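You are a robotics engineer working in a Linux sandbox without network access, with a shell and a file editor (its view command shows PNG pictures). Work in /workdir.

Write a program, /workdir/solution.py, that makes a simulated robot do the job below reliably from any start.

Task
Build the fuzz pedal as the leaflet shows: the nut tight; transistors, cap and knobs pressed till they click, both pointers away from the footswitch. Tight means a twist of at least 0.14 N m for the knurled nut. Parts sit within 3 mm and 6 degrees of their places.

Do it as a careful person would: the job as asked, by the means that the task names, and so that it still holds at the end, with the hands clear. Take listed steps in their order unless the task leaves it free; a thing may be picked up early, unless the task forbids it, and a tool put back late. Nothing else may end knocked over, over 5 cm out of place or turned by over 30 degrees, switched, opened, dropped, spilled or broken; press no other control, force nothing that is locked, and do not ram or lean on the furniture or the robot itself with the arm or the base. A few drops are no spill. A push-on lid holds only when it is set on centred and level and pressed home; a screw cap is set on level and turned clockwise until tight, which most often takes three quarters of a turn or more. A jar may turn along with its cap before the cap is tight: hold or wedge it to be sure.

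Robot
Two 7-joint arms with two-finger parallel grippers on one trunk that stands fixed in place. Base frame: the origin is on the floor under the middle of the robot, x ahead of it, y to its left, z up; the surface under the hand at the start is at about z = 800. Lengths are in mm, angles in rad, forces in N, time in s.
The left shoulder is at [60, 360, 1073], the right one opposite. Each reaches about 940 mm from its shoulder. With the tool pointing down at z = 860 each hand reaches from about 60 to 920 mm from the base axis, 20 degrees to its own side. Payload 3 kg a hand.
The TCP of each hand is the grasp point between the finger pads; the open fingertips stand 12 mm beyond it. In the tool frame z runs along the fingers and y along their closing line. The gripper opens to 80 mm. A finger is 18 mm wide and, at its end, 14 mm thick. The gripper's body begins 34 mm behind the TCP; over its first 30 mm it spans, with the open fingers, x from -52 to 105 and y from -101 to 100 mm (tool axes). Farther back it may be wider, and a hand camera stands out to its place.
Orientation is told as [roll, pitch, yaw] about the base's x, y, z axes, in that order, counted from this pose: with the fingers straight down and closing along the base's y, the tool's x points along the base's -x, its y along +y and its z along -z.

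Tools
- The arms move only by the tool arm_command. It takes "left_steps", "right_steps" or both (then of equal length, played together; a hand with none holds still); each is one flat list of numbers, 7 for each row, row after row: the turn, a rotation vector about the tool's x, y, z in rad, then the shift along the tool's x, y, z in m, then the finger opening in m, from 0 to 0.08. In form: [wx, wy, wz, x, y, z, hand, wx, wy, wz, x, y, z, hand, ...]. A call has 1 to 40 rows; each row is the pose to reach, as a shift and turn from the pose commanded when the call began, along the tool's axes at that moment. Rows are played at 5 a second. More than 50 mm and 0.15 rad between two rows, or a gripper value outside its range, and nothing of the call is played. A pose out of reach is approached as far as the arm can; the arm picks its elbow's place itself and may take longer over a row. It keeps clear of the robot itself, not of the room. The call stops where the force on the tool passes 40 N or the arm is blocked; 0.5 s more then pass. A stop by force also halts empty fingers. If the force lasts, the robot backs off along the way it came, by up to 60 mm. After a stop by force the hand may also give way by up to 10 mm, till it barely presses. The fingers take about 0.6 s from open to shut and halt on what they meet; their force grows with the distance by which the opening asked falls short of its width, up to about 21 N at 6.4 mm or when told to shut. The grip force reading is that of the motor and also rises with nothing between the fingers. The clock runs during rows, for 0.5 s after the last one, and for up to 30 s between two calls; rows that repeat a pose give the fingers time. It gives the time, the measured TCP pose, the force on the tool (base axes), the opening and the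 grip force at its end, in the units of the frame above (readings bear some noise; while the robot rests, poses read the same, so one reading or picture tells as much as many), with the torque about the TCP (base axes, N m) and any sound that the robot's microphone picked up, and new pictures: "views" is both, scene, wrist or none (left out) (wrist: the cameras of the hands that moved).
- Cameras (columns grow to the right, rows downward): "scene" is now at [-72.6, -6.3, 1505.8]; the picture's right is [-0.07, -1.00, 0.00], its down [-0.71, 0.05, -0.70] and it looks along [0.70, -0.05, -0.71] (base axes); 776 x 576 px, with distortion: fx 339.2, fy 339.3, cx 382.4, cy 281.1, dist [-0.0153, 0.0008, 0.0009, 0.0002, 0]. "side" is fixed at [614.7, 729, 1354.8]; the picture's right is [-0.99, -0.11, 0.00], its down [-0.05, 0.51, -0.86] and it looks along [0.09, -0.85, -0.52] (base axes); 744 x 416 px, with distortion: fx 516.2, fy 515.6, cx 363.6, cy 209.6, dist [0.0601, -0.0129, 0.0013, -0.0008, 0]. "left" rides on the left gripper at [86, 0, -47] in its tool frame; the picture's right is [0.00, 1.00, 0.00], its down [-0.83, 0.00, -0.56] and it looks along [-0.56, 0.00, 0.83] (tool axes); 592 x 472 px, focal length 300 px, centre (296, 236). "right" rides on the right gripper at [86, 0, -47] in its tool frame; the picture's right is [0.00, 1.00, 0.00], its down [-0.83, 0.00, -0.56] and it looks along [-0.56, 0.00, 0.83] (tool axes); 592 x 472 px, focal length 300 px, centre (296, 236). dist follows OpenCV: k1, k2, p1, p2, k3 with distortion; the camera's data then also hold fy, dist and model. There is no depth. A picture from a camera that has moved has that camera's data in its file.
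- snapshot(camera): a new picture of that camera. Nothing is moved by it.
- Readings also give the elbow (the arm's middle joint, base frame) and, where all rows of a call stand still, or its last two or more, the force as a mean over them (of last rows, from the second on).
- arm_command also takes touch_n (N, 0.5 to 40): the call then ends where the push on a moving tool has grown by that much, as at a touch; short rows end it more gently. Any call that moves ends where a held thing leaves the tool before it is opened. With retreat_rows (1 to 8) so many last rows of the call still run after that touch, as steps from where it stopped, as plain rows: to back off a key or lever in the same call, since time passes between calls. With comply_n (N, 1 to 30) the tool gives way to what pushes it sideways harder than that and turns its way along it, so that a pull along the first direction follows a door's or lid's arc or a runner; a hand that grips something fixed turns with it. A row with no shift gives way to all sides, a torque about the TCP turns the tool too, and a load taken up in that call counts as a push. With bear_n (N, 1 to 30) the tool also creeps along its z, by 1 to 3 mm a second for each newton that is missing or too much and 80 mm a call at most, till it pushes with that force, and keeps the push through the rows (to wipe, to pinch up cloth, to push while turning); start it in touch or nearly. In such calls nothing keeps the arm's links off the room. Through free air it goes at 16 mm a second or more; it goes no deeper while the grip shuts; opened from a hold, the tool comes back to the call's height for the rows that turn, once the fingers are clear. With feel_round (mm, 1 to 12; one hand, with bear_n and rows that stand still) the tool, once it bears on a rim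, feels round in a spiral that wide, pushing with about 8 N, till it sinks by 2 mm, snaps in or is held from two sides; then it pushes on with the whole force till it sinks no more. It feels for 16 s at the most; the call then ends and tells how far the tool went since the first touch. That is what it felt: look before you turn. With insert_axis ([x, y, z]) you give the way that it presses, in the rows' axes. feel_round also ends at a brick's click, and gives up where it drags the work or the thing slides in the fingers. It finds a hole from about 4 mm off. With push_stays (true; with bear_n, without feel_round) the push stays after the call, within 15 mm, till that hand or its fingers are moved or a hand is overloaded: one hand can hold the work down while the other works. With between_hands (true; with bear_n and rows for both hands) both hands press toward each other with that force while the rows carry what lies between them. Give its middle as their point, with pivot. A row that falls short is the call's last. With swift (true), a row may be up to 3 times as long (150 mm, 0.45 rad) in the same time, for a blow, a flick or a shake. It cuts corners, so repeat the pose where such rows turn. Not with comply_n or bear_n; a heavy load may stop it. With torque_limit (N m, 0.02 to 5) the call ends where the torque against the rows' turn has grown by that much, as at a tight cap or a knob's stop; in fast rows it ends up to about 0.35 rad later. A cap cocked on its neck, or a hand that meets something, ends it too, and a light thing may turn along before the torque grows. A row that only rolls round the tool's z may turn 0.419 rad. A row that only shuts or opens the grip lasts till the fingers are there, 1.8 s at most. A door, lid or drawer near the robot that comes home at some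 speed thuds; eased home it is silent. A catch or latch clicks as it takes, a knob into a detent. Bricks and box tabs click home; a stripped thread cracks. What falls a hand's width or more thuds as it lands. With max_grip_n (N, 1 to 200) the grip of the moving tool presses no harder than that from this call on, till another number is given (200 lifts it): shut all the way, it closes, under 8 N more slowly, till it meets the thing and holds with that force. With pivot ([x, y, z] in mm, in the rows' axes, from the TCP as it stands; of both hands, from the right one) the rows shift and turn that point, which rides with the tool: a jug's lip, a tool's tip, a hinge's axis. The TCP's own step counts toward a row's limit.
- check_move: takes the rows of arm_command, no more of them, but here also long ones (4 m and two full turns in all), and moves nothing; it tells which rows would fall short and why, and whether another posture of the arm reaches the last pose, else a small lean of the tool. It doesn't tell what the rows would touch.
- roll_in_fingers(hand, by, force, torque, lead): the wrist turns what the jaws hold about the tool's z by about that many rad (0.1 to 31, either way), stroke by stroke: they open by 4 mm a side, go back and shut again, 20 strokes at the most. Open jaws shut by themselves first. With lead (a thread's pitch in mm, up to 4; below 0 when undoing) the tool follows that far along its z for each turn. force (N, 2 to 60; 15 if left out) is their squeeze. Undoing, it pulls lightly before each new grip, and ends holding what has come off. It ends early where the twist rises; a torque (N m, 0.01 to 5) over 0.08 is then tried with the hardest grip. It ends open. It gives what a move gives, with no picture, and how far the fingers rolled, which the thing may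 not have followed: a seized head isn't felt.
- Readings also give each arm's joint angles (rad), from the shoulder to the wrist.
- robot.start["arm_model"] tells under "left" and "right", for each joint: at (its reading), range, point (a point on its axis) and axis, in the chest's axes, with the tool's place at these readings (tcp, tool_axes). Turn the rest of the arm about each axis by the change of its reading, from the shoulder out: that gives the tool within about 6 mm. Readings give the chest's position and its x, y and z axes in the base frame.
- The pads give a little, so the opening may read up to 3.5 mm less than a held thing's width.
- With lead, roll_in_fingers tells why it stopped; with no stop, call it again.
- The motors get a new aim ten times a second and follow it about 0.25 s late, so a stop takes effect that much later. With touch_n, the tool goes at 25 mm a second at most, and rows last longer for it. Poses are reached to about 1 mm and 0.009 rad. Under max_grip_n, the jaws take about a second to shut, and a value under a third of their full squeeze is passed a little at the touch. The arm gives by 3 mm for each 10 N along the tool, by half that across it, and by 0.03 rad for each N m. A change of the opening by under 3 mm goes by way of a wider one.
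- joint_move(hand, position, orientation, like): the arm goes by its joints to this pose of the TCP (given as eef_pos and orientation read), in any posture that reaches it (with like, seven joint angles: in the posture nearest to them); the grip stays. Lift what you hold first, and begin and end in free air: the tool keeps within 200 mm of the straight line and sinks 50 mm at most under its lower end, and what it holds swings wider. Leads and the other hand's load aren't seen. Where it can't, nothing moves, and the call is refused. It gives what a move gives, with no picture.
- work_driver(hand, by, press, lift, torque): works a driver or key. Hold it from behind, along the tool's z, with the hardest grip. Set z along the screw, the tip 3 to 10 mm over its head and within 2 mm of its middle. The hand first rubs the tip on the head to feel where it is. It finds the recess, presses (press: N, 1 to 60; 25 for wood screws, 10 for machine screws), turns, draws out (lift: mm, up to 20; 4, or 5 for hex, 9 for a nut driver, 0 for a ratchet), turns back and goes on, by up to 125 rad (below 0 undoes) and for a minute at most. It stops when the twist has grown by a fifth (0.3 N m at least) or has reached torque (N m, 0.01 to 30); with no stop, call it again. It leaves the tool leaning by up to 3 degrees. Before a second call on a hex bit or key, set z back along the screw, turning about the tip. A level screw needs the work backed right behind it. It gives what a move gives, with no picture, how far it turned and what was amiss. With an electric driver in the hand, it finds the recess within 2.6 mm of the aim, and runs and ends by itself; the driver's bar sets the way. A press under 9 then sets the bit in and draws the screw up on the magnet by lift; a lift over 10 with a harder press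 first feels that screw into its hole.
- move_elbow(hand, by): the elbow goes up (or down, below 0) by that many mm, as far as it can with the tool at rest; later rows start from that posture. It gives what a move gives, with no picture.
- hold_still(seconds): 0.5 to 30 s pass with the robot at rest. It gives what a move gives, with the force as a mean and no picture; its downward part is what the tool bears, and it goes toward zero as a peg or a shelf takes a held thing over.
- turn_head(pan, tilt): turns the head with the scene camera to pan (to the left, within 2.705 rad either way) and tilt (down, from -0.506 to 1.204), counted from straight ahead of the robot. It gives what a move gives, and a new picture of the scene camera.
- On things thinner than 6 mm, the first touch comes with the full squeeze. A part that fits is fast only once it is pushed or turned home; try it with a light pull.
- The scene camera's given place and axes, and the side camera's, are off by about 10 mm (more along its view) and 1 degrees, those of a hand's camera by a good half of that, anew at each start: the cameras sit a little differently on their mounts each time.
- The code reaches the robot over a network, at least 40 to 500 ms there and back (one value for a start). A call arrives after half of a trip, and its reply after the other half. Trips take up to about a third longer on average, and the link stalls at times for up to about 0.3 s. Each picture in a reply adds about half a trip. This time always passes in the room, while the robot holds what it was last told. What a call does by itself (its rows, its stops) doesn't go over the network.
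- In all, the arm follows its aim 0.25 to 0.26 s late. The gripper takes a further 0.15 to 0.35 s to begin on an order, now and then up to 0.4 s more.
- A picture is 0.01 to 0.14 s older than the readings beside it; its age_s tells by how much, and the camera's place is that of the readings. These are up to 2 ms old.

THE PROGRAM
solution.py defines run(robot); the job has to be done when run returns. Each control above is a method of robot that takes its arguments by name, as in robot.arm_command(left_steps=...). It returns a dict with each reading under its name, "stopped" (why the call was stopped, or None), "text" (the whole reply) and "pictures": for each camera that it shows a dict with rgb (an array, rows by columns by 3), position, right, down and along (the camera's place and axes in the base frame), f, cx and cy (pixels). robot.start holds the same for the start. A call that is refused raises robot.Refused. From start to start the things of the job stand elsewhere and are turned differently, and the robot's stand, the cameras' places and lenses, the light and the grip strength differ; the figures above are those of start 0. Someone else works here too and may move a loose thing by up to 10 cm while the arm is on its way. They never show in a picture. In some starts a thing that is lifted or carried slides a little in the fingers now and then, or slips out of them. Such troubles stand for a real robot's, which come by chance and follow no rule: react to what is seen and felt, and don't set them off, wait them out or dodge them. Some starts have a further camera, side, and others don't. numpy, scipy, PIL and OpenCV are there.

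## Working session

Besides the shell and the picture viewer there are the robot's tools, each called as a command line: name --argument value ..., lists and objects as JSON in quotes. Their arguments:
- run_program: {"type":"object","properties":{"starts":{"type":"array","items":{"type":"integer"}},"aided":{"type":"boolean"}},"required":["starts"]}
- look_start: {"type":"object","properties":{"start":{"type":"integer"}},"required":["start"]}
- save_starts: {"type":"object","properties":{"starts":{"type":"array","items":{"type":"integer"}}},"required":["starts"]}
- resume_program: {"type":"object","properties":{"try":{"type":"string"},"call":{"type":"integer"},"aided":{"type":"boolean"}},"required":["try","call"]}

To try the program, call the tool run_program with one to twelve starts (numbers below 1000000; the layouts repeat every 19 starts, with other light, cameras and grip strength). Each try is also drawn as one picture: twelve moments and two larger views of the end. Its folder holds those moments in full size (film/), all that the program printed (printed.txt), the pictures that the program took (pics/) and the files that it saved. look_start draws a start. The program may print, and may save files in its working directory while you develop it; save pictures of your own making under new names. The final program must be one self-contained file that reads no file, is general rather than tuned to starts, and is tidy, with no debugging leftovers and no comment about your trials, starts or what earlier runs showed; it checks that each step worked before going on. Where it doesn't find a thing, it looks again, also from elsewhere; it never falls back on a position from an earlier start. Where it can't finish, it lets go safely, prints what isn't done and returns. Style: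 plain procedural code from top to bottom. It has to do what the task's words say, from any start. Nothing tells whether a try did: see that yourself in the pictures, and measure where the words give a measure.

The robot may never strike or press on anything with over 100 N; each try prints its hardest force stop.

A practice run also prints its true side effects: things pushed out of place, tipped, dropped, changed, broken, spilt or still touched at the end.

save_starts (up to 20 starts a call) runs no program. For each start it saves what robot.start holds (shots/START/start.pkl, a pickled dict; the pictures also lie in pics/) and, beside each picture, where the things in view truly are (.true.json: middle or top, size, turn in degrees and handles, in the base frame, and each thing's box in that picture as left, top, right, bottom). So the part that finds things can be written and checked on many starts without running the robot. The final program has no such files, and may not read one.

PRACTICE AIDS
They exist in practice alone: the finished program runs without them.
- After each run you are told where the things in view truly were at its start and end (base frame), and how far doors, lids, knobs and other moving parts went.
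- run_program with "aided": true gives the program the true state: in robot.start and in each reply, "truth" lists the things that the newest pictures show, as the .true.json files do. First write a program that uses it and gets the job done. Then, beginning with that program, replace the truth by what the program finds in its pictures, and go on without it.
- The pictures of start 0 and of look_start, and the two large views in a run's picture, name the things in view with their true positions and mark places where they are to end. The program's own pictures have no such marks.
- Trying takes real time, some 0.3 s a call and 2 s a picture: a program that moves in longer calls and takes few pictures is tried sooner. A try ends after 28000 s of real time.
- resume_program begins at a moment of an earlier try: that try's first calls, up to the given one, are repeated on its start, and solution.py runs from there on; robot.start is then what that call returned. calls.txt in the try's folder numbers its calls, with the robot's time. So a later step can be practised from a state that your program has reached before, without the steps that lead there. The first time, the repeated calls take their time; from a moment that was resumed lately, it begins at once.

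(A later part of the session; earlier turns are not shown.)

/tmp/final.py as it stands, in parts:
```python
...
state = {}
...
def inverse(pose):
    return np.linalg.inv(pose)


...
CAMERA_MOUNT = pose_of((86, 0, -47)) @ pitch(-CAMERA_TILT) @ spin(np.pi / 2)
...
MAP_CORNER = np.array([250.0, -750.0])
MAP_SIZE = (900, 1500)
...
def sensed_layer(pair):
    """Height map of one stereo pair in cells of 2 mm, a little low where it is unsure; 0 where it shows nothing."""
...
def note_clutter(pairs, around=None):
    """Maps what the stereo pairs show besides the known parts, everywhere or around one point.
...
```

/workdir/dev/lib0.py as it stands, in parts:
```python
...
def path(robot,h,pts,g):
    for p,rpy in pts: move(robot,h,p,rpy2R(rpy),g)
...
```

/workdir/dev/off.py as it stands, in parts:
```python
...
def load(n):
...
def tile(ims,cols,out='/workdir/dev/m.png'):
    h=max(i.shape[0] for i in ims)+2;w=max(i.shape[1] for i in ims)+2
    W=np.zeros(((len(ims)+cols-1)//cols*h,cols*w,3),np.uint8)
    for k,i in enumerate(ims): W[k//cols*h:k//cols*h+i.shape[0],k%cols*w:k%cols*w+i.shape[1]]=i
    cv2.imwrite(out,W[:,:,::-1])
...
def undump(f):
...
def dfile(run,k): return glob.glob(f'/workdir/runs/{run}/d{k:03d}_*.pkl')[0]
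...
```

```bash
cd /workdir; cat src/80_handle.py; cat dev/dbg.py
```

```text
# ---------------------------------------------------------------- handling the parts

HANDY = np.array([560.0, 0.0, MAT_Z])
RUN_IN = np.array([7, 2.5, 0])
NUDGES = [np.vstack([np.zeros((2, 3)), apply(spin(turn), ring_points(radius, 0, 4))])
          for radius, turn in ((0.7, 0), (1.2, 0.8), (1.0, 0))]
SLIDES = ((0, 0), (3.5, 0), (7, 0), (1.5, 0.17), (1.5, -0.17))


def squeeze(robot, hand, span):
    """Shuts the fingers gently, then fully. Tells whether they hold something of this width."""
    set_opening(robot, hand, 0, max_grip_n=6)
    follow(robot, hand, [tool_pose(hand)] * 4, max_grip_n=200)
    log('  grip', hand, span, width(hand), state['reading'][hand + '_grip_force'])  #DBG
    return max(span - 3.5, 1.5) < width(hand) < span + 2


def release(robot, hand, clearance=RELEASE):
    """Opens the fingers and draws them up and away."""
    state['held'].pop(hand, None)
    set_opening(robot, hand, width(hand) + 1.5 + clearance)
    move(robot, hand, backed(tool_pose(hand), 35), 9)
    update_heights()


def pick(robot, name, plan):
    """Takes the part up, unless it has been moved meanwhile. Tells whether the hand holds it."""
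    hand, pose = plan['hand'], state['parts'][name]
    goal = pose @ plan['closing']
    if not travel(robot, hand, backed(goal, 32), plan['opening']):
        return False
    views = [photo(robot, hand)]
    seen = refine(name, pose, views, WIDE, SLIDING)
    marks, moved = agreement(name, seen, views), np.linalg.norm(middle_of(name, seen) - middle_of(name))
    log('  over', name, np.round(marks, 2), round(moved, 2))  #DBG
    dump('over', name=name, views=views, pose=seen)  #DBG
    if marks[0] < 0.3 or moved > 2:
        return False
    way = unit(goal[:3, 3] - backed(goal, 1)[:3, 3])
    approach(robot, hand, goal, (20, 9, 4, 0), 1.5, 4, way)
    log('  down', why(), round(miss(hand, goal), 2))  #DBG
    opening, resting = plan['opening'], plan['use'] == 'rest'
    if miss(hand, goal) > 2.8:
        opening = plan['span'] + 4
        move(robot, hand, backed(tool_pose(hand), 3))
        set_opening(robot, hand, opening)
        approach(robot, hand, goal, (miss(hand, goal), 0), 1, 4, way)
        log('  down', why(), round(miss(hand, goal), 2))  #DBG
    if miss(hand, goal) > 2.8 + 3 * resting or not (squeeze(robot, hand, plan['span']) or (resting and width(hand) > 2)):
        state['misses'].append(goal)
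        release(robot, hand, opening - width(hand) - 1.5)
        return False
    offset = inverse(tool_pose(hand)) @ goal
    state['held'][hand] = name, pose_of(offset[:3, 3] * [1, 0, 1], turn_of(offset) * [0, 1, 0]) @ inverse(plan['grasp'])
    bed = (modelled_heights([name]) > TABLE_Z) * (apply(pose, shape_of(name)['corners'])[:, 2].min() - 2)
    state['clutter'] = np.maximum(state['clutter'], bed * (bed > MAT_Z + 2))
    update_heights()
    move(robot, hand, backed(tool_pose(hand), 40), 7)
    return hand in state['held']


def set_down(robot, hand):
    """Puts what the hand holds on a roomy place on the mat, not too far away."""
    name, load = state['held'][hand]
    model = shape_of(name)
    room = cv2.distanceTransform(np.uint8(np.abs(state['heights'][0] - MAT_Z) < 2), cv2.DIST_L2, 5)

    def landings(x):
        spots = apply(state['parts']['mat'], np.c_[x[:, :2], 0 * x[:, 0]])
        leaning = spin(x[:, 2]) @ pitch(x[:, 3]) @ DOWN
        corners = apply(leaning @ load, model['corners'])
        bottom = corners[..., 2].min(1)
        lowest = np.minimum(bottom, apply(leaning, finger_points(0))[..., 2].min(1) - 1.2)
        tools = pose_of(spots - np.c_[corners[..., :2].mean(1), lowest]) @ leaning
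        costs = landing_costs(name, tools @ load) + 0.3 * x[:, 3] ** 2 + 0.3 * (bottom - lowest)
        costs += 0.005 * np.linalg.norm(spots - HANDY, axis=1) + 0.08 * np.maximum(model['size'].max() / 2 + 45 - room[cells(spots)], 0)
        return tools, costs + pose_costs(hand, tools, width(hand), width(hand) + 18)
    x, _ = minimise(lambda x: landings(x)[1], ((-80, 80), (-235, 235), (-3.5, 3.5), (-0.5, 0.85)))
    goal = landings(x)[0][0]
    log('  set down', name, x[0].round(2), round(_, 1), round(np.degrees(tilt_of(goal @ load))))  #DBG
    if travel(robot, hand, raised(goal, 30)):
        approach(robot, hand, goal, (18, 10, -0.3), 0.8, 2.5)
    release(robot, hand, 16)


def plan_shove(name):
    """The best stroke of the shut fingers that pushes a part to a roomier and nearer place: cost, first pose, shift and hand."""
    update_heights(without=name)
    centre, corners = middle_of(name), apply(state['parts'][name], shape_of(name)['corners'])
    floor, top, radius = corners[:, 2].min(), corners[:, 2].max(), shape_of(name)['size'].max() / 2
    room = cv2.distanceTransform(np.uint8(state['heights'][0] < floor + 3), cv2.DIST_L2, 5)
    tip = box_points((-9, 9), (-14.5, 14.5), (-4.5, TIP), 2.5)

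    def strokes(hand, x):
        ways, tools = spin(x[:, 0]), pose_of(turn=np.c_[x[:, 1:3], 0 * x[:, 0]]) @ spin(x[:, 3]) @ DOWN
        ahead, aside, up = np.moveaxis(apply(inverse(ways) @ tools, tip), -1, 0)
        lift = floor + 1.5 - up.min(1)
        heights = up + lift[:, None]
        weights = np.exp(ahead / 2) / (1 + np.exp(np.minimum(heights - centre[2], 30)))
        middle = np.average(aside, 1, weights)
        breadth = np.sqrt(np.average((aside - middle[:, None]) ** 2, 1, weights))
        behind = apply(inverse(ways), corners - centre)[..., 0].min(1) - 4 - np.where(heights < top + 2, ahead, -99).max(1)
        firsts = pose_of(centre * [1, 1, 0]) @ ways @ pose_of(np.c_[behind, -middle, lift]) @ inverse(ways) @ tools
        shifts = x[:, 4:] * ways[:, :3, 0]
        farther = np.linalg.norm(centre + shifts - HANDY, axis=1) - np.linalg.norm(centre - HANDY)
        costs = limit(farther) + 0.1 * farther - 0.4 * breadth
        for share in (0, 0.5, 1):
            costs += pose_costs(hand, pose_of(share * shifts) @ firsts, 0, 0)
            costs += 0.15 * share * np.maximum(radius + 20 - room[cells(centre + share * shifts)], 0)
        return costs + 6, firsts, shifts
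    plans = []
    for hand in HANDS:
        x, _ = minimise(lambda x: strokes(hand, x)[0], ((-3.5, 3.5), (-0.7, 0.7), (-0.9, 0.6), (-3.5, 3.5), (22, 55)), 16)
        plans.append((*(figure[0] for figure in strokes(hand, x)), hand))
    update_heights()
    return min(plans, key=lambda plan: plan[0])


def shove(robot, name):
    """Pushes a small part that is hard to grasp where it lies. Tells whether the fingers got behind it."""
    if shape_of(name)['size'].max() > 60:
        return False
    cost, first, shift, hand = plan_shove(name)
    log(' SHOVE', name, hand, round(cost, 1), first[:3, 3].round(), first[:3, 2].round(2), shift.round())  #DBG
    if cost >= IMPOSSIBLE or not travel(robot, hand, raised(first, 32), 0):
        return False
    approach(robot, hand, first, (20, 9, 4, 0), 1.5, 3)
    short = tool_pose(hand)[2, 3] - first[2, 3]
    behind = short < 0.5 * shape_of(name)['size'].min()
    log('  behind', round(short, 1))  #DBG
    if behind:
        first = raised(first, (short + 1.5) * (short > 1.5))
        move(robot, hand, first)
        move(robot, hand, pose_of(shift) @ first, 2.5, touch_n=4)
        log('  shoved', why(), tool_pose(hand)[:3, 3].round())  #DBG
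        state['parts'][name] = pose_of((tool_pose(hand) - first)[:3, 3] * [0.9, 0.9, 0]) @ state['parts'][name]
    move(robot, hand, raised(tool_pose(hand), 35), 9)
    return behind


def hand_over(robot, giver):
    """Passes a transistor that is held by its peg to the other hand. Returns the hand that holds it by its can, or None."""
    (name, load), taker = state['held'][giver], other_hand(giver)
    can = grips_of(name)[0]

    def taking_costs(x):
        grasps, _, _, costs = grasps_of(can, x)
        seats = seating_poses(name, inverse(grasps), x[:, 7])
        return costs + holding_costs(name, 'seat', inverse(grasps)) + pose_costs(taker, seats, can['span'], can['span'] + RELEASE)
    x, cost = minimise(taking_costs, ((0, 0), (-0.5, 0), (-2, 2), (0, 8), (14, 14), (0, 0), (0, 0), (-3.5, 3.5)), 24)
    grasp = grasps_of(can, x)[0][0]
    grasp = spin(heading(load[2, :3]) - heading(grasp[:3, 0])) @ grasp
    up, side = -unit(load[2, :3] + grasp[:3, 2]), SIDE[giver] * unit(grasp[:3, 2] - load[2, :3])
    upright = pose_of(turn=Rotation.from_matrix([np.cross(side, up), side, up]).as_rotvec())

    def meeting_costs(x):
        meetings = pose_of(x[:, :3], x[:, 3:]) @ upright
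        return (pose_costs(giver, meetings @ inverse(load), 4, 12) + pose_costs(taker, meetings @ grasp, 9, 24)
                + pose_costs(taker, meetings @ grasp @ pose_of((0, 0, -150)), 24, 24) + np.sum(x[:, 3:] ** 2, 1)
                + 0.01 * np.abs(x[:, 0] - middle_of('mat')[0]))
    x, meeting_cost = minimise(meeting_costs, ((520, 780), (-30, 30), (980, 1020), (-0.4, 0.4), (-0.4, 0.4), (-0.9, 0.9)))
    meeting = pose_of(x[0, :3], x[0, 3:]) @ upright
    log('  meeting', x[0].round(2), round(cost, 1), round(meeting_cost, 1))  #DBG
    if cost + meeting_cost > IMPOSSIBLE or not travel(robot, giver, meeting @ inverse(load)):
        return None
    views = [photo(robot, giver)]
    if travel(robot, taker, meeting @ grasp @ pose_of((0, 0, -150)), 24):
        for shift in ((0, 22, -50), (0, -22, -50), (0, 0, -32)):
            move(robot, taker, meeting @ grasp @ pose_of(shift), 20)
            views.append(photo(robot, taker))
    pose = refine(name, tool_pose(giver) @ load, views, (6, *WIDE), (9, 9, 9, 0.5, 0.5, 0.5))
    marks = agreement(name, pose, views)
    log('  offered', (inverse(tool_pose(giver) @ load) @ pose)[:3, 2:].T.round(2).tolist(), np.round(marks, 2))  #DBG
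    dump('offer', name=name, views=views, pose=pose)  #DBG
    taken = False
    if giver in state['held'] and len(views) > 1 and marks[0] > 0.35:
        approach(robot, taker, pose @ grasp, (24, 14, 8, 4, 2, 0), 1, 4, (pose @ grasp)[:3, 2])
        log('  taking', why(), round(miss(taker, pose @ grasp), 2))  #DBG
        taken = miss(taker, pose @ grasp) < 2.2 and squeeze(robot, taker, can['span'])
    if taken:
        state['held'].pop(giver, None)
        state['held'][taker] = name, inverse(tool_pose(taker)) @ pose
    leaver = giver if taken else taker
    set_opening(robot, leaver, 24)
    move(robot, leaver, tool_pose(leaver) @ pose_of((0, 0, -150)), 12)
    travel(robot, leaver, PARKED[leaver])
    return taker if taker in state['held'] else None


def measure_load(robot, hand):
    """Corrects the pose of the held part from a picture, as it may have slid. Tells whether the picture shows it."""
    views = [photo(robot, hand)]
    if hand not in state['held']:
        return False
    (name, load), tool = state['held'][hand], tool_pose(hand)
    spreads = (0.4, 0.2, 1.2, 0.04 if name == 'cover' else 0.01, 0.04, 0.01)
    fits = [refine(name, tool @ pose_of((0, 0, slide)) @ pitch(turn) @ load, views, (8, 5, 3, 2, 1.2, 0.7), spreads, tool)
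            for slide, turn in SLIDES]
    shares = np.array([agreement(name, pose, views)[0] for pose in fits])
    pose = fits[np.argmax(shares - 0.08 * np.any(SLIDES, 1))]
    if 'knob' in name:
        turned = turn_of(inverse(pose) @ true_to_pointer(pose, views))[2]
        pose = pose @ spin(turned * (0.35 if abs(turned) < 0.09 else 1))
    log('  in hand', ((middle_of(name, pose) - middle_of(name, tool @ load)) @ tool[:3, :3]).round(2), np.degrees(turn_of(pose @ inverse(tool @ load)) @ tool[:3, :3]).round(1), np.round(shares, 2), width(hand), middle_of(name, pose).round(1), truth(name))  #DBG
    dump('held', name=name, views=views, pose=pose)  #DBG
    state['held'][hand] = name, inverse(tool) @ pose
    state['parts'][name] = pose
    return shares.max() > 0.35


def feel_for_seat(robot, hand, goal, nudges):
    """Lowers the held part till it touches. Where that is on a rim, lifts it a little and tries beside.

    Returns how far above the goal it ends; nothing once it has clicked."""
    (name, load), clicks = state['held'][hand], state['clicks']
    step, force, near = (0.35, 2, 1.2) if name in TRANSISTORS else (0.8, 4, 2.5)
    approach(robot, hand, goal, [*(SEATS[name][3] + RUN_IN), -1.5], step, force, point=load[:3, 3])
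    log('  lowered', why(), ((tool_pose(hand) @ load)[:3, 3] - (goal @ load)[:3, 3]).round(2), truth(name))  #DBG
    for nudge in nudges:
        gap = tool_pose(hand)[2, 3] - goal[2, 3]
        if gap < near or hand not in state['held'] or state['clicks'] > clicks:
            break
        move(robot, hand, pose_of(nudge) @ raised(goal, gap + 2))
        move(robot, hand, raised(tool_pose(hand), -gap - 3.5), step, touch_n=force)
        log('  peck', why(), ((tool_pose(hand) @ load)[:3, 3] - (goal @ load)[:3, 3]).round(2), truth(name))  #DBG
    return (tool_pose(hand)[2, 3] - goal[2, 3]) * (state['clicks'] == clicks)


def insert(robot, hand):
    """Sets the held part on its seat, presses it in if it is a cap or a knob, and lets go. Tells whether it went on."""
    name, load = state['held'][hand]
    entry, clicks = SEATS[name][3], state['clicks']
    (turn,), _ = minimise(lambda x: pose_costs(hand, seating_poses(name, load, x[:, 0]), width(hand) + 1, width(hand) + 1 + RELEASE),
                          ((-3.5, 3.5),), 3)
    if _ > 3: log('  seating', name, turn.round(2), round(_, 1))  #DBG
    if not travel(robot, hand, raised(seating_poses(name, load, turn)[0], entry + 14)):
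        return False
    for nudges in NUDGES:
        if not measure_load(robot, hand):
            return False
        goal = seating_poses(name, state['held'][hand][1], turn)[0]
        gap = feel_for_seat(robot, hand, goal, nudges)
        if hand not in state['held']:
            return False
        if gap < (2.5 if name in PRESSED_ON + ('nut',) else 3.5):
            break
        move(robot, hand, raised(goal, entry + 14), 4)
    else:
        return False
    if name in PRESSED_ON and state['clicks'] == clicks:
        move(robot, hand, raised(tool_pose(hand), -7), 0.6, touch_n=10)
        log('  pressed', why(), (tool_pose(hand)[:3, 3] - goal[:3, 3]).round(2))  #DBG
    if name in PRESSED_ON and state['clicks'] > clicks:
        state['fastened'].append(name)
    release(robot, hand)
    return name in state['parts']


def press_down(robot, names, force):
    """Presses with the fingertips on one part, or on two side by side."""
    tops = np.array([apply(state['parts'][name], [shape_of(name)['size'] * UP])[0] for name in names])
    opening = max(np.linalg.norm(tops[0, :2] - tops[-1, :2]) - 14.5, 0)
    above = pose_of(np.r_[tops.mean(0)[:2], tops[:, 2].max() + 4]) @ spin(heading(state['parts']['base'][:3, 0]))

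    def poses(x):
        return above @ pitch(x[:, 0]) @ spin(np.pi * np.round(x[:, 1])) @ DOWN @ pose_of((0, 0, -TIP))
    plans = {hand: minimise(lambda x: pose_costs(hand, poses(x), opening, opening) + 9 * x[:, 0] ** 2, ((-0.35, 0.35), (0, 1)), 3)
             for hand in HANDS}
    hand = min(HANDS, key=lambda hand: plans[hand][1])
    goal = poses(plans[hand][0])[0]
    log('  press', names, hand, plans[hand])  #DBG
    if plans[hand][1] < IMPOSSIBLE and travel(robot, hand, raised(goal, 30), opening):
        approach(robot, hand, goal, (12, 5, 0, -9 - 0.45 * force), 0.6, force)
        log('  pressed', why(), (tool_pose(hand)[:3, 3] - goal[:3, 3]).round(2), state['reading'][hand + '_ft_force'])  #DBG
        move(robot, hand, raised(tool_pose(hand), 45), 7)


def roll(robot, hand, angle, step, **options):
    """Turns the tool clockwise about its own axis. Tells whether the twist stopped it."""
    count = int(np.ceil(abs(angle) / step))
    stopped = follow(robot, hand, list(tool_pose(hand) @ spin(np.arange(1, count + 1) * angle / count)), **options)
    if options: log('   roll', round(angle, 2), options.get('torque_limit'), stopped, tool_pose(hand)[:3, 3].round(1), joints(hand)[6], state['reading'][hand + '_torque'], state['reading'][hand + '_ft_force'], width(hand))  #DBG
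    return 'torque' in (stopped or '')


def turn_nut(robot, torque):
    """Runs the nut down stroke by stroke, bearing on it so that the pedal stays put. Tells whether it took this twist.

    The last stroke is slow, and goes on a little beyond the twist for a margin."""
    upright = pose_of(seat_of('nut')[:3, 3] + (15.5 - SEATS['nut'][2]) * UP) @ DOWN
    hand = min(HANDS, key=lambda hand: np.linalg.norm(upright[:3, 3] - shoulder(hand)))
    start = upright @ spin(SIDE[hand] * (solve_joints(hand, upright[None])[0][0, 6] - MIDDLE_ROLL) - 2.1)
    if not travel(robot, hand, raised(start, 35), 32):
        return False
    snug = tight = False
    for stroke in range(16):
        if approach(robot, hand, start, (12, 4, 0) if stroke == 0 else (4, 0), 2, 4) or not squeeze(robot, hand, 21.5):
            break
        if snug:
            tight = roll(robot, hand, 0.64, 0.04, bear_n=4, torque_limit=torque)
            if tight:
                roll(robot, hand, 0.2, 0.04, bear_n=4)
            break
        begun = joints(hand)[6]
        snug = roll(robot, hand, 4.2, 0.2, bear_n=4, torque_limit=0.08)
        follow(robot, hand, list(raised(tool_pose(hand), [0, 0, 0, 6])), 32)
        for _ in range(3):
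            if abs(joints(hand)[6] - begun) > 0.2:
                roll(robot, hand, SIDE[hand] * (joints(hand)[6] - begun), 0.3)
    release(robot, hand)
    return tight


import pickle, time, os
KIND={'pedal base':'base','fuzz circuit board':'board','pedal cover':'cover','nine volt battery':'battery','germanium transistor':'transistor','knurled nut':'nut','footswitch cap':'cap','pointer knob':'knob'}
_T0=time.time(); _N=[0]
def log(*a):
    a=[(x[:18]+('TOUCH' if 'force on the tool changed' in x else 'TORQUE' if 'torque grew' in x else x[18:90]) if isinstance(x,str) and x.startswith('stopped') else x) for x in a]
    with open('log.txt','a') as f, np.printoptions(suppress=True,precision=2,legacy='1.25'): print(int(state['reading']['time_s']),*a,file=f)
def dump(kind,**k):
    _N[0]+=1
    def slim(x):
        if isinstance(x,list): return [slim(y) for y in x]
        if isinstance(x,dict) and 'rgb' in x: return {**{a:b for a,b in x.items() if a not in('rgb','layer','features')},'jpg':cv2.imencode('.jpg',x['rgb'][:,:,::-1],[1,97])[1]}
        return x
    st={a:b for a,b in state.items() if a not in('heights','random','reading','clutter','doubts','solid','support')}
    st['clutter']=np.uint16(state['clutter'][::2,::2]*10); st['reading']={a:b for a,b in state['reading'].items() if a!='pictures'}
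    import gzip
    with gzip.open(f"d{_N[0]:03d}_{kind}_{k.get('name','').replace(' ','')}.pkl",'wb',1) as f: pickle.dump({'state':st,**{a:slim(b) for a,b in k.items()}},f)
    log('   dump',_N[0],kind,'real',int(time.time()-_T0))
def truth(name):
    t=state['reading'].get('truth')
    if not t: return ''
    t=[x for x in (t['things'] if isinstance(t,dict) else t) if KIND.get(x['name'],'#') in name]
    if not t: return 'TRUE unseen'
    c=middle_of(name) if name in state['parts'] else np.zeros(3); x=min(t,key=lambda x:np.linalg.norm(c-x['centre']))
    return f"TRUE {x['centre']} y{x['yaw']} t{x['tilt']}"
def restore(robot,f):
    import gzip
    d=pickle.load(gzip.open(f,'rb')); state.clear(); state.update(d['state']); state['clutter']=np.kron(state['clutter']/10,np.ones((2,2))).astype(np.float32)
    state['doubts']=[]; state['random']=np.random.default_rng(0); take_reading(robot.start); update_heights(); return d
def why(): return state['reading'].get('stopped')
```

```bash
cd /workdir; cat dev/t_x.py; cat dev/off.py; ls; ls -d */ ; ls tries 2>/dev/null | tail -30; df -h . | tail -1
```

```text
exec(open('/workdir/dev/off.py').read())
np.set_printoptions(suppress=True,precision=2)
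d=undump(dfile('040_start235',1)); pairs=d['pairs']; mat=state['parts']['mat']
state['parts']={'mat':mat}; state['clutter'][:]=0
print(len(pairs))
note_clutter(pairs[:6]); H=state['clutter'].copy()
poses=[v['given']@inverse(CAMERA_MOUNT) for v in d['views']]
c=np.array([615,-585])
X,Y=np.indices(MAP_SIZE)+MAP_CORNER[:,None,None]
im=cv2.applyColorMap(np.uint8(np.clip((H-800)/280*255,0,255)),cv2.COLORMAP_TURBO)[:,:,::-1].copy()
cv2.rectangle(im,(int(c[1]-210+750),int(c[0]-96-250)),(int(c[1]+210+750),int(c[0]+96-250)),(255,255,255),1)
for x in range(515,735,15): print(x,H[x-250,[750-375,750-385,750-400,750-450,750-520]].round())
def setpose(h,p):
    state['reading'][h+'_eef_pos']=p[:3,3]; state['reading'][h+'_orientation']=Rotation.from_matrix((p@inverse(DOWN))[:3,:3]).as_euler('xyz'); state['reading'][h+'_joint angles']=solve_joints(h,p[None])[0][0]
seq=poses[11:20]+[PARKED['right']]
for i,(a,b) in enumerate(zip(seq[:-1],seq[1:])):
    setpose('right',a); up,ac,dn=route('right',b); P=np.array([*up,*ac,*dn])
    print(i,a[:3,3].round(),a[:3,2],a[:3,0],'level',round(P[:,2,3].max()),'room',hand_room(P).min().round(),arm_room('right',solve_joints('right',P)[0]).min().round())
    pts=apply(P,BODY_POINTS).reshape(-1,3); low=pts[(pts[:,1]<-372)&(pts[:,2]<1070)&(np.abs(pts[:,0]-615)<100)]
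    if len(low): print('   over leaflet',low.min(0).round(),low.max(0).round())
    for p in P: cv2.circle(im,(int(p[1,3]+750),int(p[0,3]-250)),2,(255,255,255),-1)
tile([im[100:800,:700][::-1,::-1]]+[np.vstack([cv2.resize(d['views'][k]['rgb'],None,fx=.5,fy=.5) for k in ks]) for ks in ((10,13,14),(15,16,18))],3)
import pickle,glob,sys,time,json,os,re
log=print
def dump(*a,**k): pass
def truth(*a): return ''
for _f in sorted(glob.glob('/workdir/src/[0-8]*.py')): exec(compile(open(_f).read(),_f,'exec'))
class Rb: pass
def load(n):
    f=glob.glob(f'/workdir/runs/02[34]_start{n}/survey.pkl')[0]
    d=pickle.load(open(f,'rb')); r=Rb(); r.start=d['start']; start_state(r)
    d['low']=[p for p in d['low'] if len(p)==2]
    c=f'/workdir/dev/cache/cal{n}.pkl'
    if os.path.exists(c): state['correction']=pickle.load(open(c,'rb'))
    for p in d['high']+d['low']:
        for v in p:
            T=v['given']@inverse(CAMERA_MOUNT); v.setdefault('nearest',135)
            v.setdefault('fingers',[T@spin(a)@pose_of((0,v['opening']/2,0)) for a in (0,np.pi)])
    return d
def true_things(n):
    T={}
    for f in glob.glob(f'/workdir/shots/{n%19}/pics/*.true.json'):
        for x in json.load(open(f))['things']: T[(x['name'],tuple(x['centre']))]=x
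    return list(T.values())
ALL=[3,95,97,99,100,101,102,105,107,109,110,111,113]
def tile(ims,cols,out='/workdir/dev/m.png'):
    h=max(i.shape[0] for i in ims)+2;w=max(i.shape[1] for i in ims)+2
    W=np.zeros(((len(ims)+cols-1)//cols*h,cols*w,3),np.uint8)
    for k,i in enumerate(ims): W[k//cols*h:k//cols*h+i.shape[0],k%cols*w:k%cols*w+i.shape[1]]=i
    cv2.imwrite(out,W[:,:,::-1])
KIND={'pedal base':'base','fuzz circuit board':'board','pedal cover':'cover','nine volt battery':'battery','germanium transistor':'transistor','knurled nut':'nut','footswitch cap':'cap','pointer knob':'knob'}
def true_pose(t,kind):
    m=SHAPES[kind]; yaw=np.radians(t['yaw']+(0 if kind=='battery' else 90))
    P=pose_of(t['centre'])@spin(yaw+(np.pi if kind=='battery' else 0))@pose_of(-m['middle'])
    return P
def draw(v,model,pose,size=200,pad=1.5,edges=True):
    c=project(v,apply(pose,model['corners'])); mid=(c.min(0)+c.max(0))/2; r=np.ptp(c,axis=0).max()/2*pad; s=size/2/r
    M=np.array([[-s,0,size/2+s*mid[0]],[0,-s,size/2+s*mid[1]]])
    im=cv2.warpAffine(v['rgb'],M,(size,size),flags=cv2.INTER_CUBIC); im=(255*(im/255.)**0.8).astype(np.uint8)
    if edges:
        for p in project(v,apply(pose,outline(model,eye_in(pose,v))[0]))@M[:,:2].T+M[:,2]:
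            x,y=np.round(p).astype(int)
            if 0<=x<size and 0<=y<size: im[y:y+1+(s>3),x:x+1+(s>3)]=(255,0,255)
    return im
cv2.setNumThreads(1)
NEW=[116,120,126,128,132]
def load2(n):
    d=pickle.load(open(glob.glob(f'/workdir/runs/02[67]_start{n}/survey.pkl')[0],'rb')); r=Rb(); r.start=d['start']; start_state(r)
    state['correction']=d['correction']; c=f'/workdir/dev/cache/mat{n}.pkl'
    if not os.path.exists(c):
        find_mat(sum(d['high'],[])); pickle.dump((state['parts'],state['tint']),open(c,'wb'))
    state['parts'],state['tint']=pickle.load(open(c,'rb'))
    for t,_ in d['close']:
        if KIND[t['name']] in ('base','cover'): state['parts'][KIND[t['name']]]=true_pose(t,KIND[t['name']])
    return d
def name_of(t,pairs):
    k=KIND[t['name']]
    if k!='knob': return k
    v=pairs[0][0]; c=sample(v['rgb'],project(v,t['centre']+ring_points(4,2,12)))
    return 'blue knob' if likeness(c,v['hand'],'blue').mean()>0.3 else 'cream knob'
import gzip
def undump(f):
    d=pickle.load(gzip.open(f,'rb'))
    def fat(x):
        if isinstance(x,list): return [fat(y) for y in x]
        if isinstance(x,dict) and 'jpg' in x: return {**x,'rgb':np.ascontiguousarray(cv2.imdecode(x['jpg'],1)[:,:,::-1])}
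        return x
    state.clear(); state.update(d['state']); state['clutter']=np.kron(state['clutter']/10,np.ones((2,2))).astype(np.float32); state['doubts']=[]; state['random']=np.random.default_rng(0)
    d={k:fat(v) for k,v in d.items()}
    if 'pairs' in d: d['views']=sum(d['pairs'],[])
    return d
def dfile(run,k): return glob.glob(f'/workdir/runs/{run}/d{k:03d}_*.pkl')[0]
def draw2(v,items,centre,r,size=400):
    mid=project(v,[centre])[0]; s=size/2/(r*300/np.linalg.norm(camera(v)[:3,3]-centre))
    M=np.array([[-s,0,size/2+s*mid[0]],[0,-s,size/2+s*mid[1]]])
    im=cv2.warpAffine(v['rgb'],M,(size,size),flags=cv2.INTER_CUBIC); im=(255*(im/255.)**0.8).astype(np.uint8)
    for name,pose in items:
        for p in project(v,apply(pose,shown_edges(v,name,pose)[0]))@M[:,:2].T+M[:,2]:
            x,y=np.round(p).astype(int)
            if 0<=x<size and 0<=y<size: im[y:y+2,x:x+2]=(255,0,255)
    return im
dev
pics
runs
shots
solution.py
src
start0
dev/
pics/
runs/
shots/
src/
start0/
/dev/vda        252G  3.8G   78G   5% /
```

```bash
cd /workdir; cat > dev/t_x.py <<'E'
exec(open('/workdir/dev/off.py').read())
d=undump(dfile('040_start235',1)); pairs=d['pairs']
tile([p[0]['rgb'][::-1,::-1] for p in pairs[3:6]]+[cv2.imread(glob.glob('/workdir/shots/7/pics/*scene.png')[0])[:,:,::-1][40:512,150:742]],2)
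for p in pairs[:6]: print((p[0]['given']@inverse(CAMERA_MOUNT))[:3,3].round(), p[0]['given'][:3,3].round(), p[0]['given'][:3,2].round(2))
E
OMP_NUM_THREADS=1 python3 dev/t_x.py; ls runs | tr '\n' ' '; for s in $(seq 0 18); do python3 - <<E
import json,glob
T={}
for f in glob.glob('/workdir/shots/$s/pics/*.true.json'):
    for x in json.load(open(f))['things']: T[x['name']]=x
print($s,[(k,v.get('centre') or v.get('top'),v.get('size'),v.get('yaw')) for k,v in T.items() if not any(w in k for w in ('pedal','knob','nut','cap','transistor','battery','board'))])
E
done
```

```text
[ 594.  137. 1159.] [ 530.   82. 1210.] [ 0.4   0.34 -0.85]
[ 649.   70. 1140.] [ 612.  128. 1210.] [ 0.16 -0.25 -0.96]
[ 661.  127. 1126.] [ 703.  152. 1211.] [-0.04 -0.02 -1.  ]
[ 560. -178. 1158.] [ 496. -124. 1208.] [ 0.4  -0.34 -0.85]
[ 693.  -98. 1138.] [ 657. -156. 1208.] [ 0.15  0.25 -0.96]
[ 689.  -81. 1124.] [ 731. -107. 1209.] [-0.04  0.03 -1.  ]
002_start0 003_start0 004_start0 005_start0 006_start0 007_start0 008_start0 009_start0 010_start0 011_start0 012_start0 013_start0 014_start0 015_start0 016_start0 017_start0 018_start0 019_start0 020_start0 021_start0 022_start3 023_start3 024_start100 024_start101 024_start102 024_start105 024_start107 024_start109 024_start110 024_start111 024_start113 024_start95 024_start97 024_start99 026_start116 027_start120 027_start126 027_start128 027_start132 028_start0 029_start4 030_start0 031_start0 032_start0 033_start0 033_start11 034_start138 035_start138 036_start190 036_start192 036_start193 036_start194 036_start196 036_start198 036_start200 036_start202 036_start204 036_start205 036_start206 036_start208 037_start0 037_start11 038_start210 038_start211 038_start213 038_start216 038_start218 038_start220 038_start221 038_start222 038_start223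 038_start225 038_start226 038_start227 039_start228 039_start230 039_start231 039_start233 039_start234 039_start236 039_start238 039_start239 039_start242 039_start243 039_start244 039_start246 040_start229 040_start230 040_start232 040_start235 040_start237 040_start240 040_start241 040_start245 040_start249 040_start252 040_start254 040_start258 0 [('jack plug', [765.0, -95.0, 807.0], [14.0, 14.0, 62.0], -74.0), ('cell tester', [800.0, -420.0, 814.0], [85.0, 90.0, 28.0], -90.0)]
1 [('soldering iron', [964.0, 270.0, 848.0], [16.0, 179.0, 16.0], -90.0), ('jack plug', [868.0, -350.0, 807.0], [14.0, 14.0, 62.0], -90.0), ('hook-up wire', [860.0, 138.0, 802.0], [54.0, 18.0, 6.0], -90.0)]
2 [('jack plug', [918.0, -350.0, 807.0], [14.0, 14.0, 62.0], -90.0), ('hook-up wire', [910.0, 138.0, 802.0], [54.0, 18.0, 6.0], -90.0)]
3 [('hook-up wire', [860.0, 288.0, 802.0], [54.0, 18.0, 6.0], -90.0), ('soldering iron', [964.0, 420.0, 848.0], [16.0, 179.0, 16.0], -90.0), ('cable tester out socket', [922.0, 170.0, 841.0], None, None)]
4 [('jack plug', [918.0, -165.0, 807.0], [14.0, 14.0, 62.0], -90.0)]
5 [('jack plug', [835.0, -50.0, 807.0], [14.0, 14.0, 62.0], -78.0)]
6 [('hook-up wire', [810.0, 138.0, 802.0], [54.0, 18.0, 6.0], -89.0), ('soldering iron', [914.0, 270.0, 848.0], [16.0, 179.0, 16.0], -90.0), ('cable tester out socket', [872.0, 20.0, 841.0], None, None)]
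7 [('jack plug', [768.0, -265.0, 807.0], [14.0, 14.0, 62.0], -90.0), ('cell tester', [800.0, -520.0, 814.0], [85.0, 90.0, 28.0], -90.0)]
8 [('soldering iron', [964.0, 220.0, 848.0], [16.0, 179.0, 16.0], -90.0), ('iron stand', [955.0, 220.0, 827.0], [70.0, 170.0, 54.0], -90.0), ('soldering iron lead', [953.0, 261.0, 808.0], None, None)]
9 [('hook-up wire', [860.0, 188.0, 802.0], [54.0, 18.0, 6.0], -90.0), ('soldering iron', [965.0, 320.0, 848.0], [16.0, 179.0, 16.0], -90.0), ('jack plug', [868.0, -260.0, 807.0], [14.0, 14.0, 62.0], -90.0)]
10 [('hook-up wire', [860.0, 88.0, 802.0], [54.0, 18.0, 6.0], -90.0)]
11 [('jack plug', [768.0, -350.0, 807.0], [14.0, 14.0, 62.0], -90.0), ('cable tester in socket', [822.0, -80.0, 841.0], None, None)]
12 [('hook-up wire', [860.0, 138.0, 802.0], [54.0, 18.0, 6.0], -90.0), ('soldering iron', [964.0, 270.0, 848.0], [16.0, 179.0, 16.0], -90.0), ('cable tester out socket', [922.0, 20.0, 841.0], None, None)]
13 [('hook-up wire', [810.0, 188.0, 802.0], [54.0, 18.0, 6.0], -90.0), ('cable tester out socket', [872.0, 70.0, 841.0], None, None), ('jack plug', [818.0, -165.0, 807.0], [14.0, 14.0, 62.0], -90.0)]
14 [('jack plug', [889.0, -119.0, 807.0], [14.0, 14.0, 62.0], -102.0), ('hook-up wire', [860.0, 238.0, 802.0], [54.0, 18.0, 6.0], -90.0)]
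15 [('jack plug', [868.0, -250.0, 807.0], [14.0, 14.0, 62.0], -90.0), ('cable tester out socket', [922.0, 120.0, 841.0], None, None), ('cable tester test button', [912.0, 70.0, 842.0], None, None)]
16 [('hook-up wire', [860.0, 138.0, 802.0], [54.0, 18.0, 6.0], -90.0)]
17 [('hook-up wire', [760.0, 138.0, 802.0], [54.0, 18.0, 6.0], -90.0), ('cable tester out socket', [822.0, 20.0, 841.0], None, None), ('soldering iron', [864.0, 270.0, 848.0], [16.0, 179.0, 16.0], -90.0)]
18 [('jack plug', [918.0, -300.0, 807.0], [14.0, 14.0, 62.0], -90.0)]
```

View /workdir/dev/m.png

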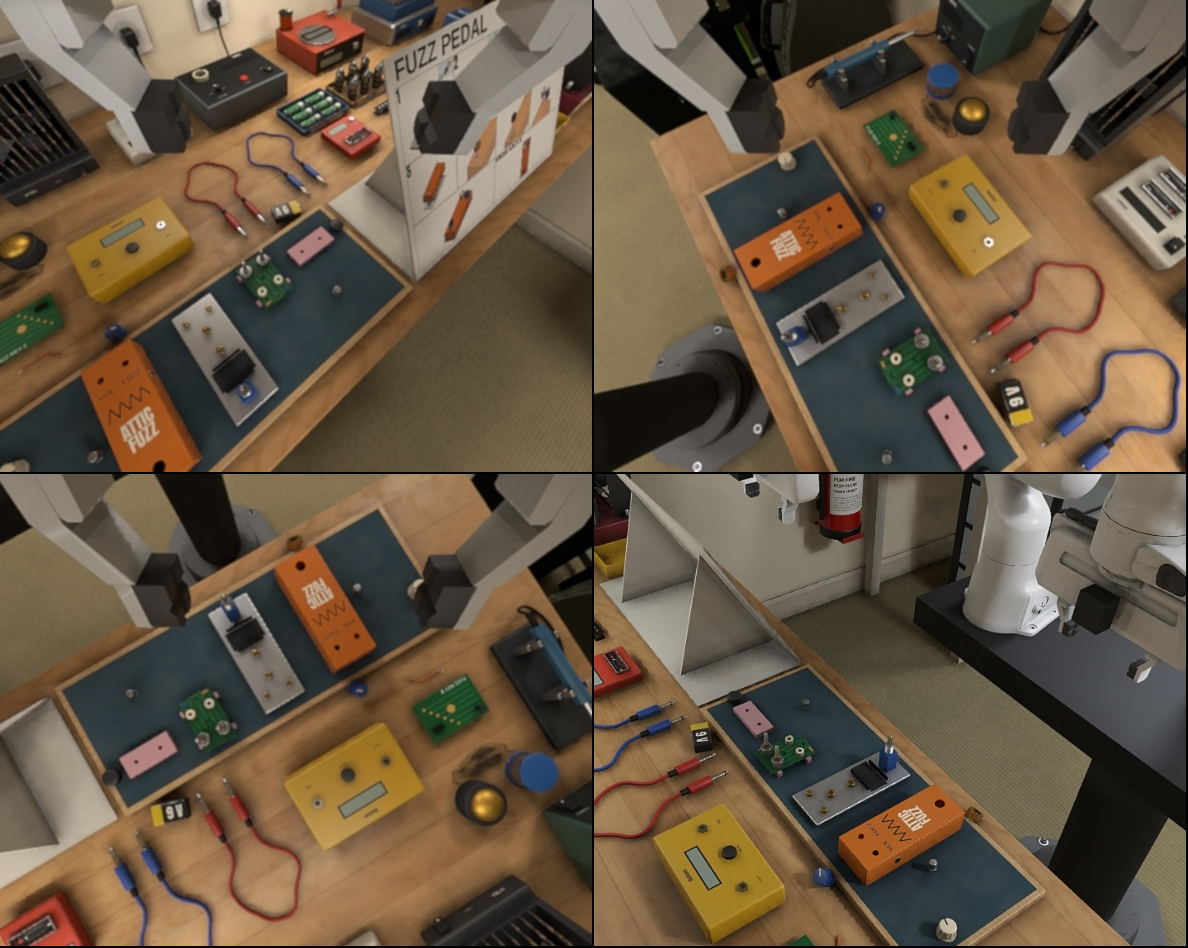

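```bash
cd /workdir; cat > dev/t_lf.py <<'E'
exec(open('/workdir/dev/off.py').read())
np.set_printoptions(suppress=True,precision=2)
B={0:(615,0),1:(715,-50),2:(765,-50),3:(715,100),4:(765,0),5:(665,50),6:(665,-50),7:(615,-100),8:(715,-100),9:(715,0),10:(715,-100),11:(615,-50),12:(715,-50),13:(665,0),14:(715,50),15:(715,50),16:(715,-50),17:(615,-50),18:(765,0)}
fs=sorted(glob.glob('/workdir/runs/0[34]*/d001_survey*.pkl')); fs=[f for f in fs if f.split('/')[3][:3]>='036']
ims=[]
X,Y=np.indices(MAP_SIZE)+MAP_CORNER[:,None,None]
for f in fs[int(sys.argv[1])::2]:
    run=f.split('/')[3]; n=int(run.split('start')[1]); bx,by=B[n%19]
    d=undump(f); pairs=d['pairs']; parts=state['parts']; state['parts']={'mat':parts['mat']}; state['clutter'][:]=0
    c=f'/workdir/dev/cache/lay{run}.npz'
    if os.path.exists(c):
        for p,l in zip(pairs,np.load(c)['a']): p[0]['layer']=l
    else: np.savez_compressed(c,a=np.array([sensed_layer(p) for p in pairs]))
    true=np.where((Y<by-278)&(Y>by-450)&(X>bx-96)&(X<bx+96),np.minimum(800+(X-bx+96)*265/128,1065-(X-bx-32)*265/64),0)
    out=[]
    for k,ps in enumerate((pairs[:6],pairs)):
        if k: state['parts']=parts; state['clutter'][:]=0
        note_clutter(ps); H=state['heights'][1]
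        tall=state['clutter']>1000
        out+= [int((true-H).max()), int(tall[(Y>by)&(X<bx+130)].sum()/100), int(tall[(X>bx+130)].sum()/100)]
        im=cv2.applyColorMap(np.uint8(np.clip((state['clutter']-800)/280*255,0,255)),cv2.COLORMAP_TURBO)[:,:,::-1][::-6,::-6].copy(); cv2.putText(im,f'{n} L{n%19}',(2,145),0,.4,(255,255,255)); ims.append(im)
    print(run,n%19,out,flush=True)
tile(ims,6,f'/workdir/dev/m{sys.argv[1]}.png')
E
export OMP_NUM_THREADS=1; (python3 dev/t_lf.py 0 > /tmp/a0 2>&1 & python3 dev/t_lf.py 1 > /tmp/a1 2>&1; wait); paste /tmp/a0 /tmp/a1
```

```text
036_start190 0 [57, 0, 0, 57, 0, 0]	036_start192 2 [52, 0, 0, 52, 0, 0]
036_start193 3 [48, 0, 0, 48, 0, 0]	036_start194 4 [36, 0, 0, 36, 0, 0]
036_start196 6 [48, 0, 0, 48, 0, 0]	036_start198 8 [61, 0, 0, 61, 0, 0]
036_start200 10 [61, 0, 0, 61, 0, 0]	036_start202 12 [48, 0, 0, 48, 0, 0]
036_start204 14 [57, 0, 0, 52, 0, 0]	036_start205 15 [40, 0, 0, 40, 0, 0]
036_start206 16 [57, 0, 0, 44, 0, 0]	036_start208 18 [50, 0, 0, 44, 0, 0]
037_start0 0 [57, 0, 0, 57, 0, 0]	037_start11 11 [57, 0, 0, 57, 0, 0]
038_start210 1 [54, 0, 0, 52, 0, 0]	038_start211 2 [53, 0, 0, 52, 0, 0]
038_start213 4 [23, 0, 0, 23, 0, 0]	038_start216 7 [57, 0, 0, 57, 0, 0]
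038_start218 9 [44, 0, 0, 40, 0, 0]	038_start220 11 [61, 0, 0, 61, 0, 0]
038_start221 12 [57, 0, 0, 57, 0, 0]	038_start222 13 [61, 0, 0, 61, 0, 0]
038_start223 14 [48, 0, 0, 47, 0, 0]	038_start225 16 [57, 0, 0, 57, 0, 0]
038_start226 17 [57, 0, 0, 57, 0, 0]	038_start227 18 [40, 0, 0, 40, 0, 0]
039_start228 0 [61, 0, 0, 57, 0, 0]	039_start230 2 [52, 0, 0, 48, 0, 0]
039_start231 3 [48, 0, 0, 48, 0, 0]	039_start233 5 [52, 0, 0, 52, 0, 0]
039_start234 6 [57, 0, 0, 57, 0, 0]	039_start236 8 [52, 0, 0, 52, 0, 0]
039_start238 10 [48, 0, 0, 48, 0, 0]	039_start239 11 [52, 0, 0, 52, 0, 0]
039_start242 14 [40, 0, 0, 40, 0, 0]	039_start243 15 [36, 0, 0, 36, 0, 0]
039_start244 16 [54, 0, 0, 52, 0, 0]	039_start246 18 [44, 0, 0, 44, 0, 0]
040_start229 1 [57, 0, 0, 57, 0, 0]	040_start230 2 [36, 0, 0, 36, 0, 0]
040_start232 4 [48, 0, 0, 43, 0, 0]	040_start235 7 [262, 0, 0, 262, 0, 0]
040_start237 9 [48, 0, 0, 48, 0, 0]	040_start240 12 [46, 0, 0, 44, 0, 0]
040_start241 13 [54, 0, 0, 52, 0, 0]	040_start245 17 [57, 0, 0, 57, 0, 0]
040_start249 2 [44, 0, 0, 44, 0, 0]	040_start252 5 [52, 0, 0, 52, 0, 0]
040_start254 7 [65, 0, 0, 61, 0, 0]	040_start258 11 [57, 0, 0, 57, 0, 0]
```

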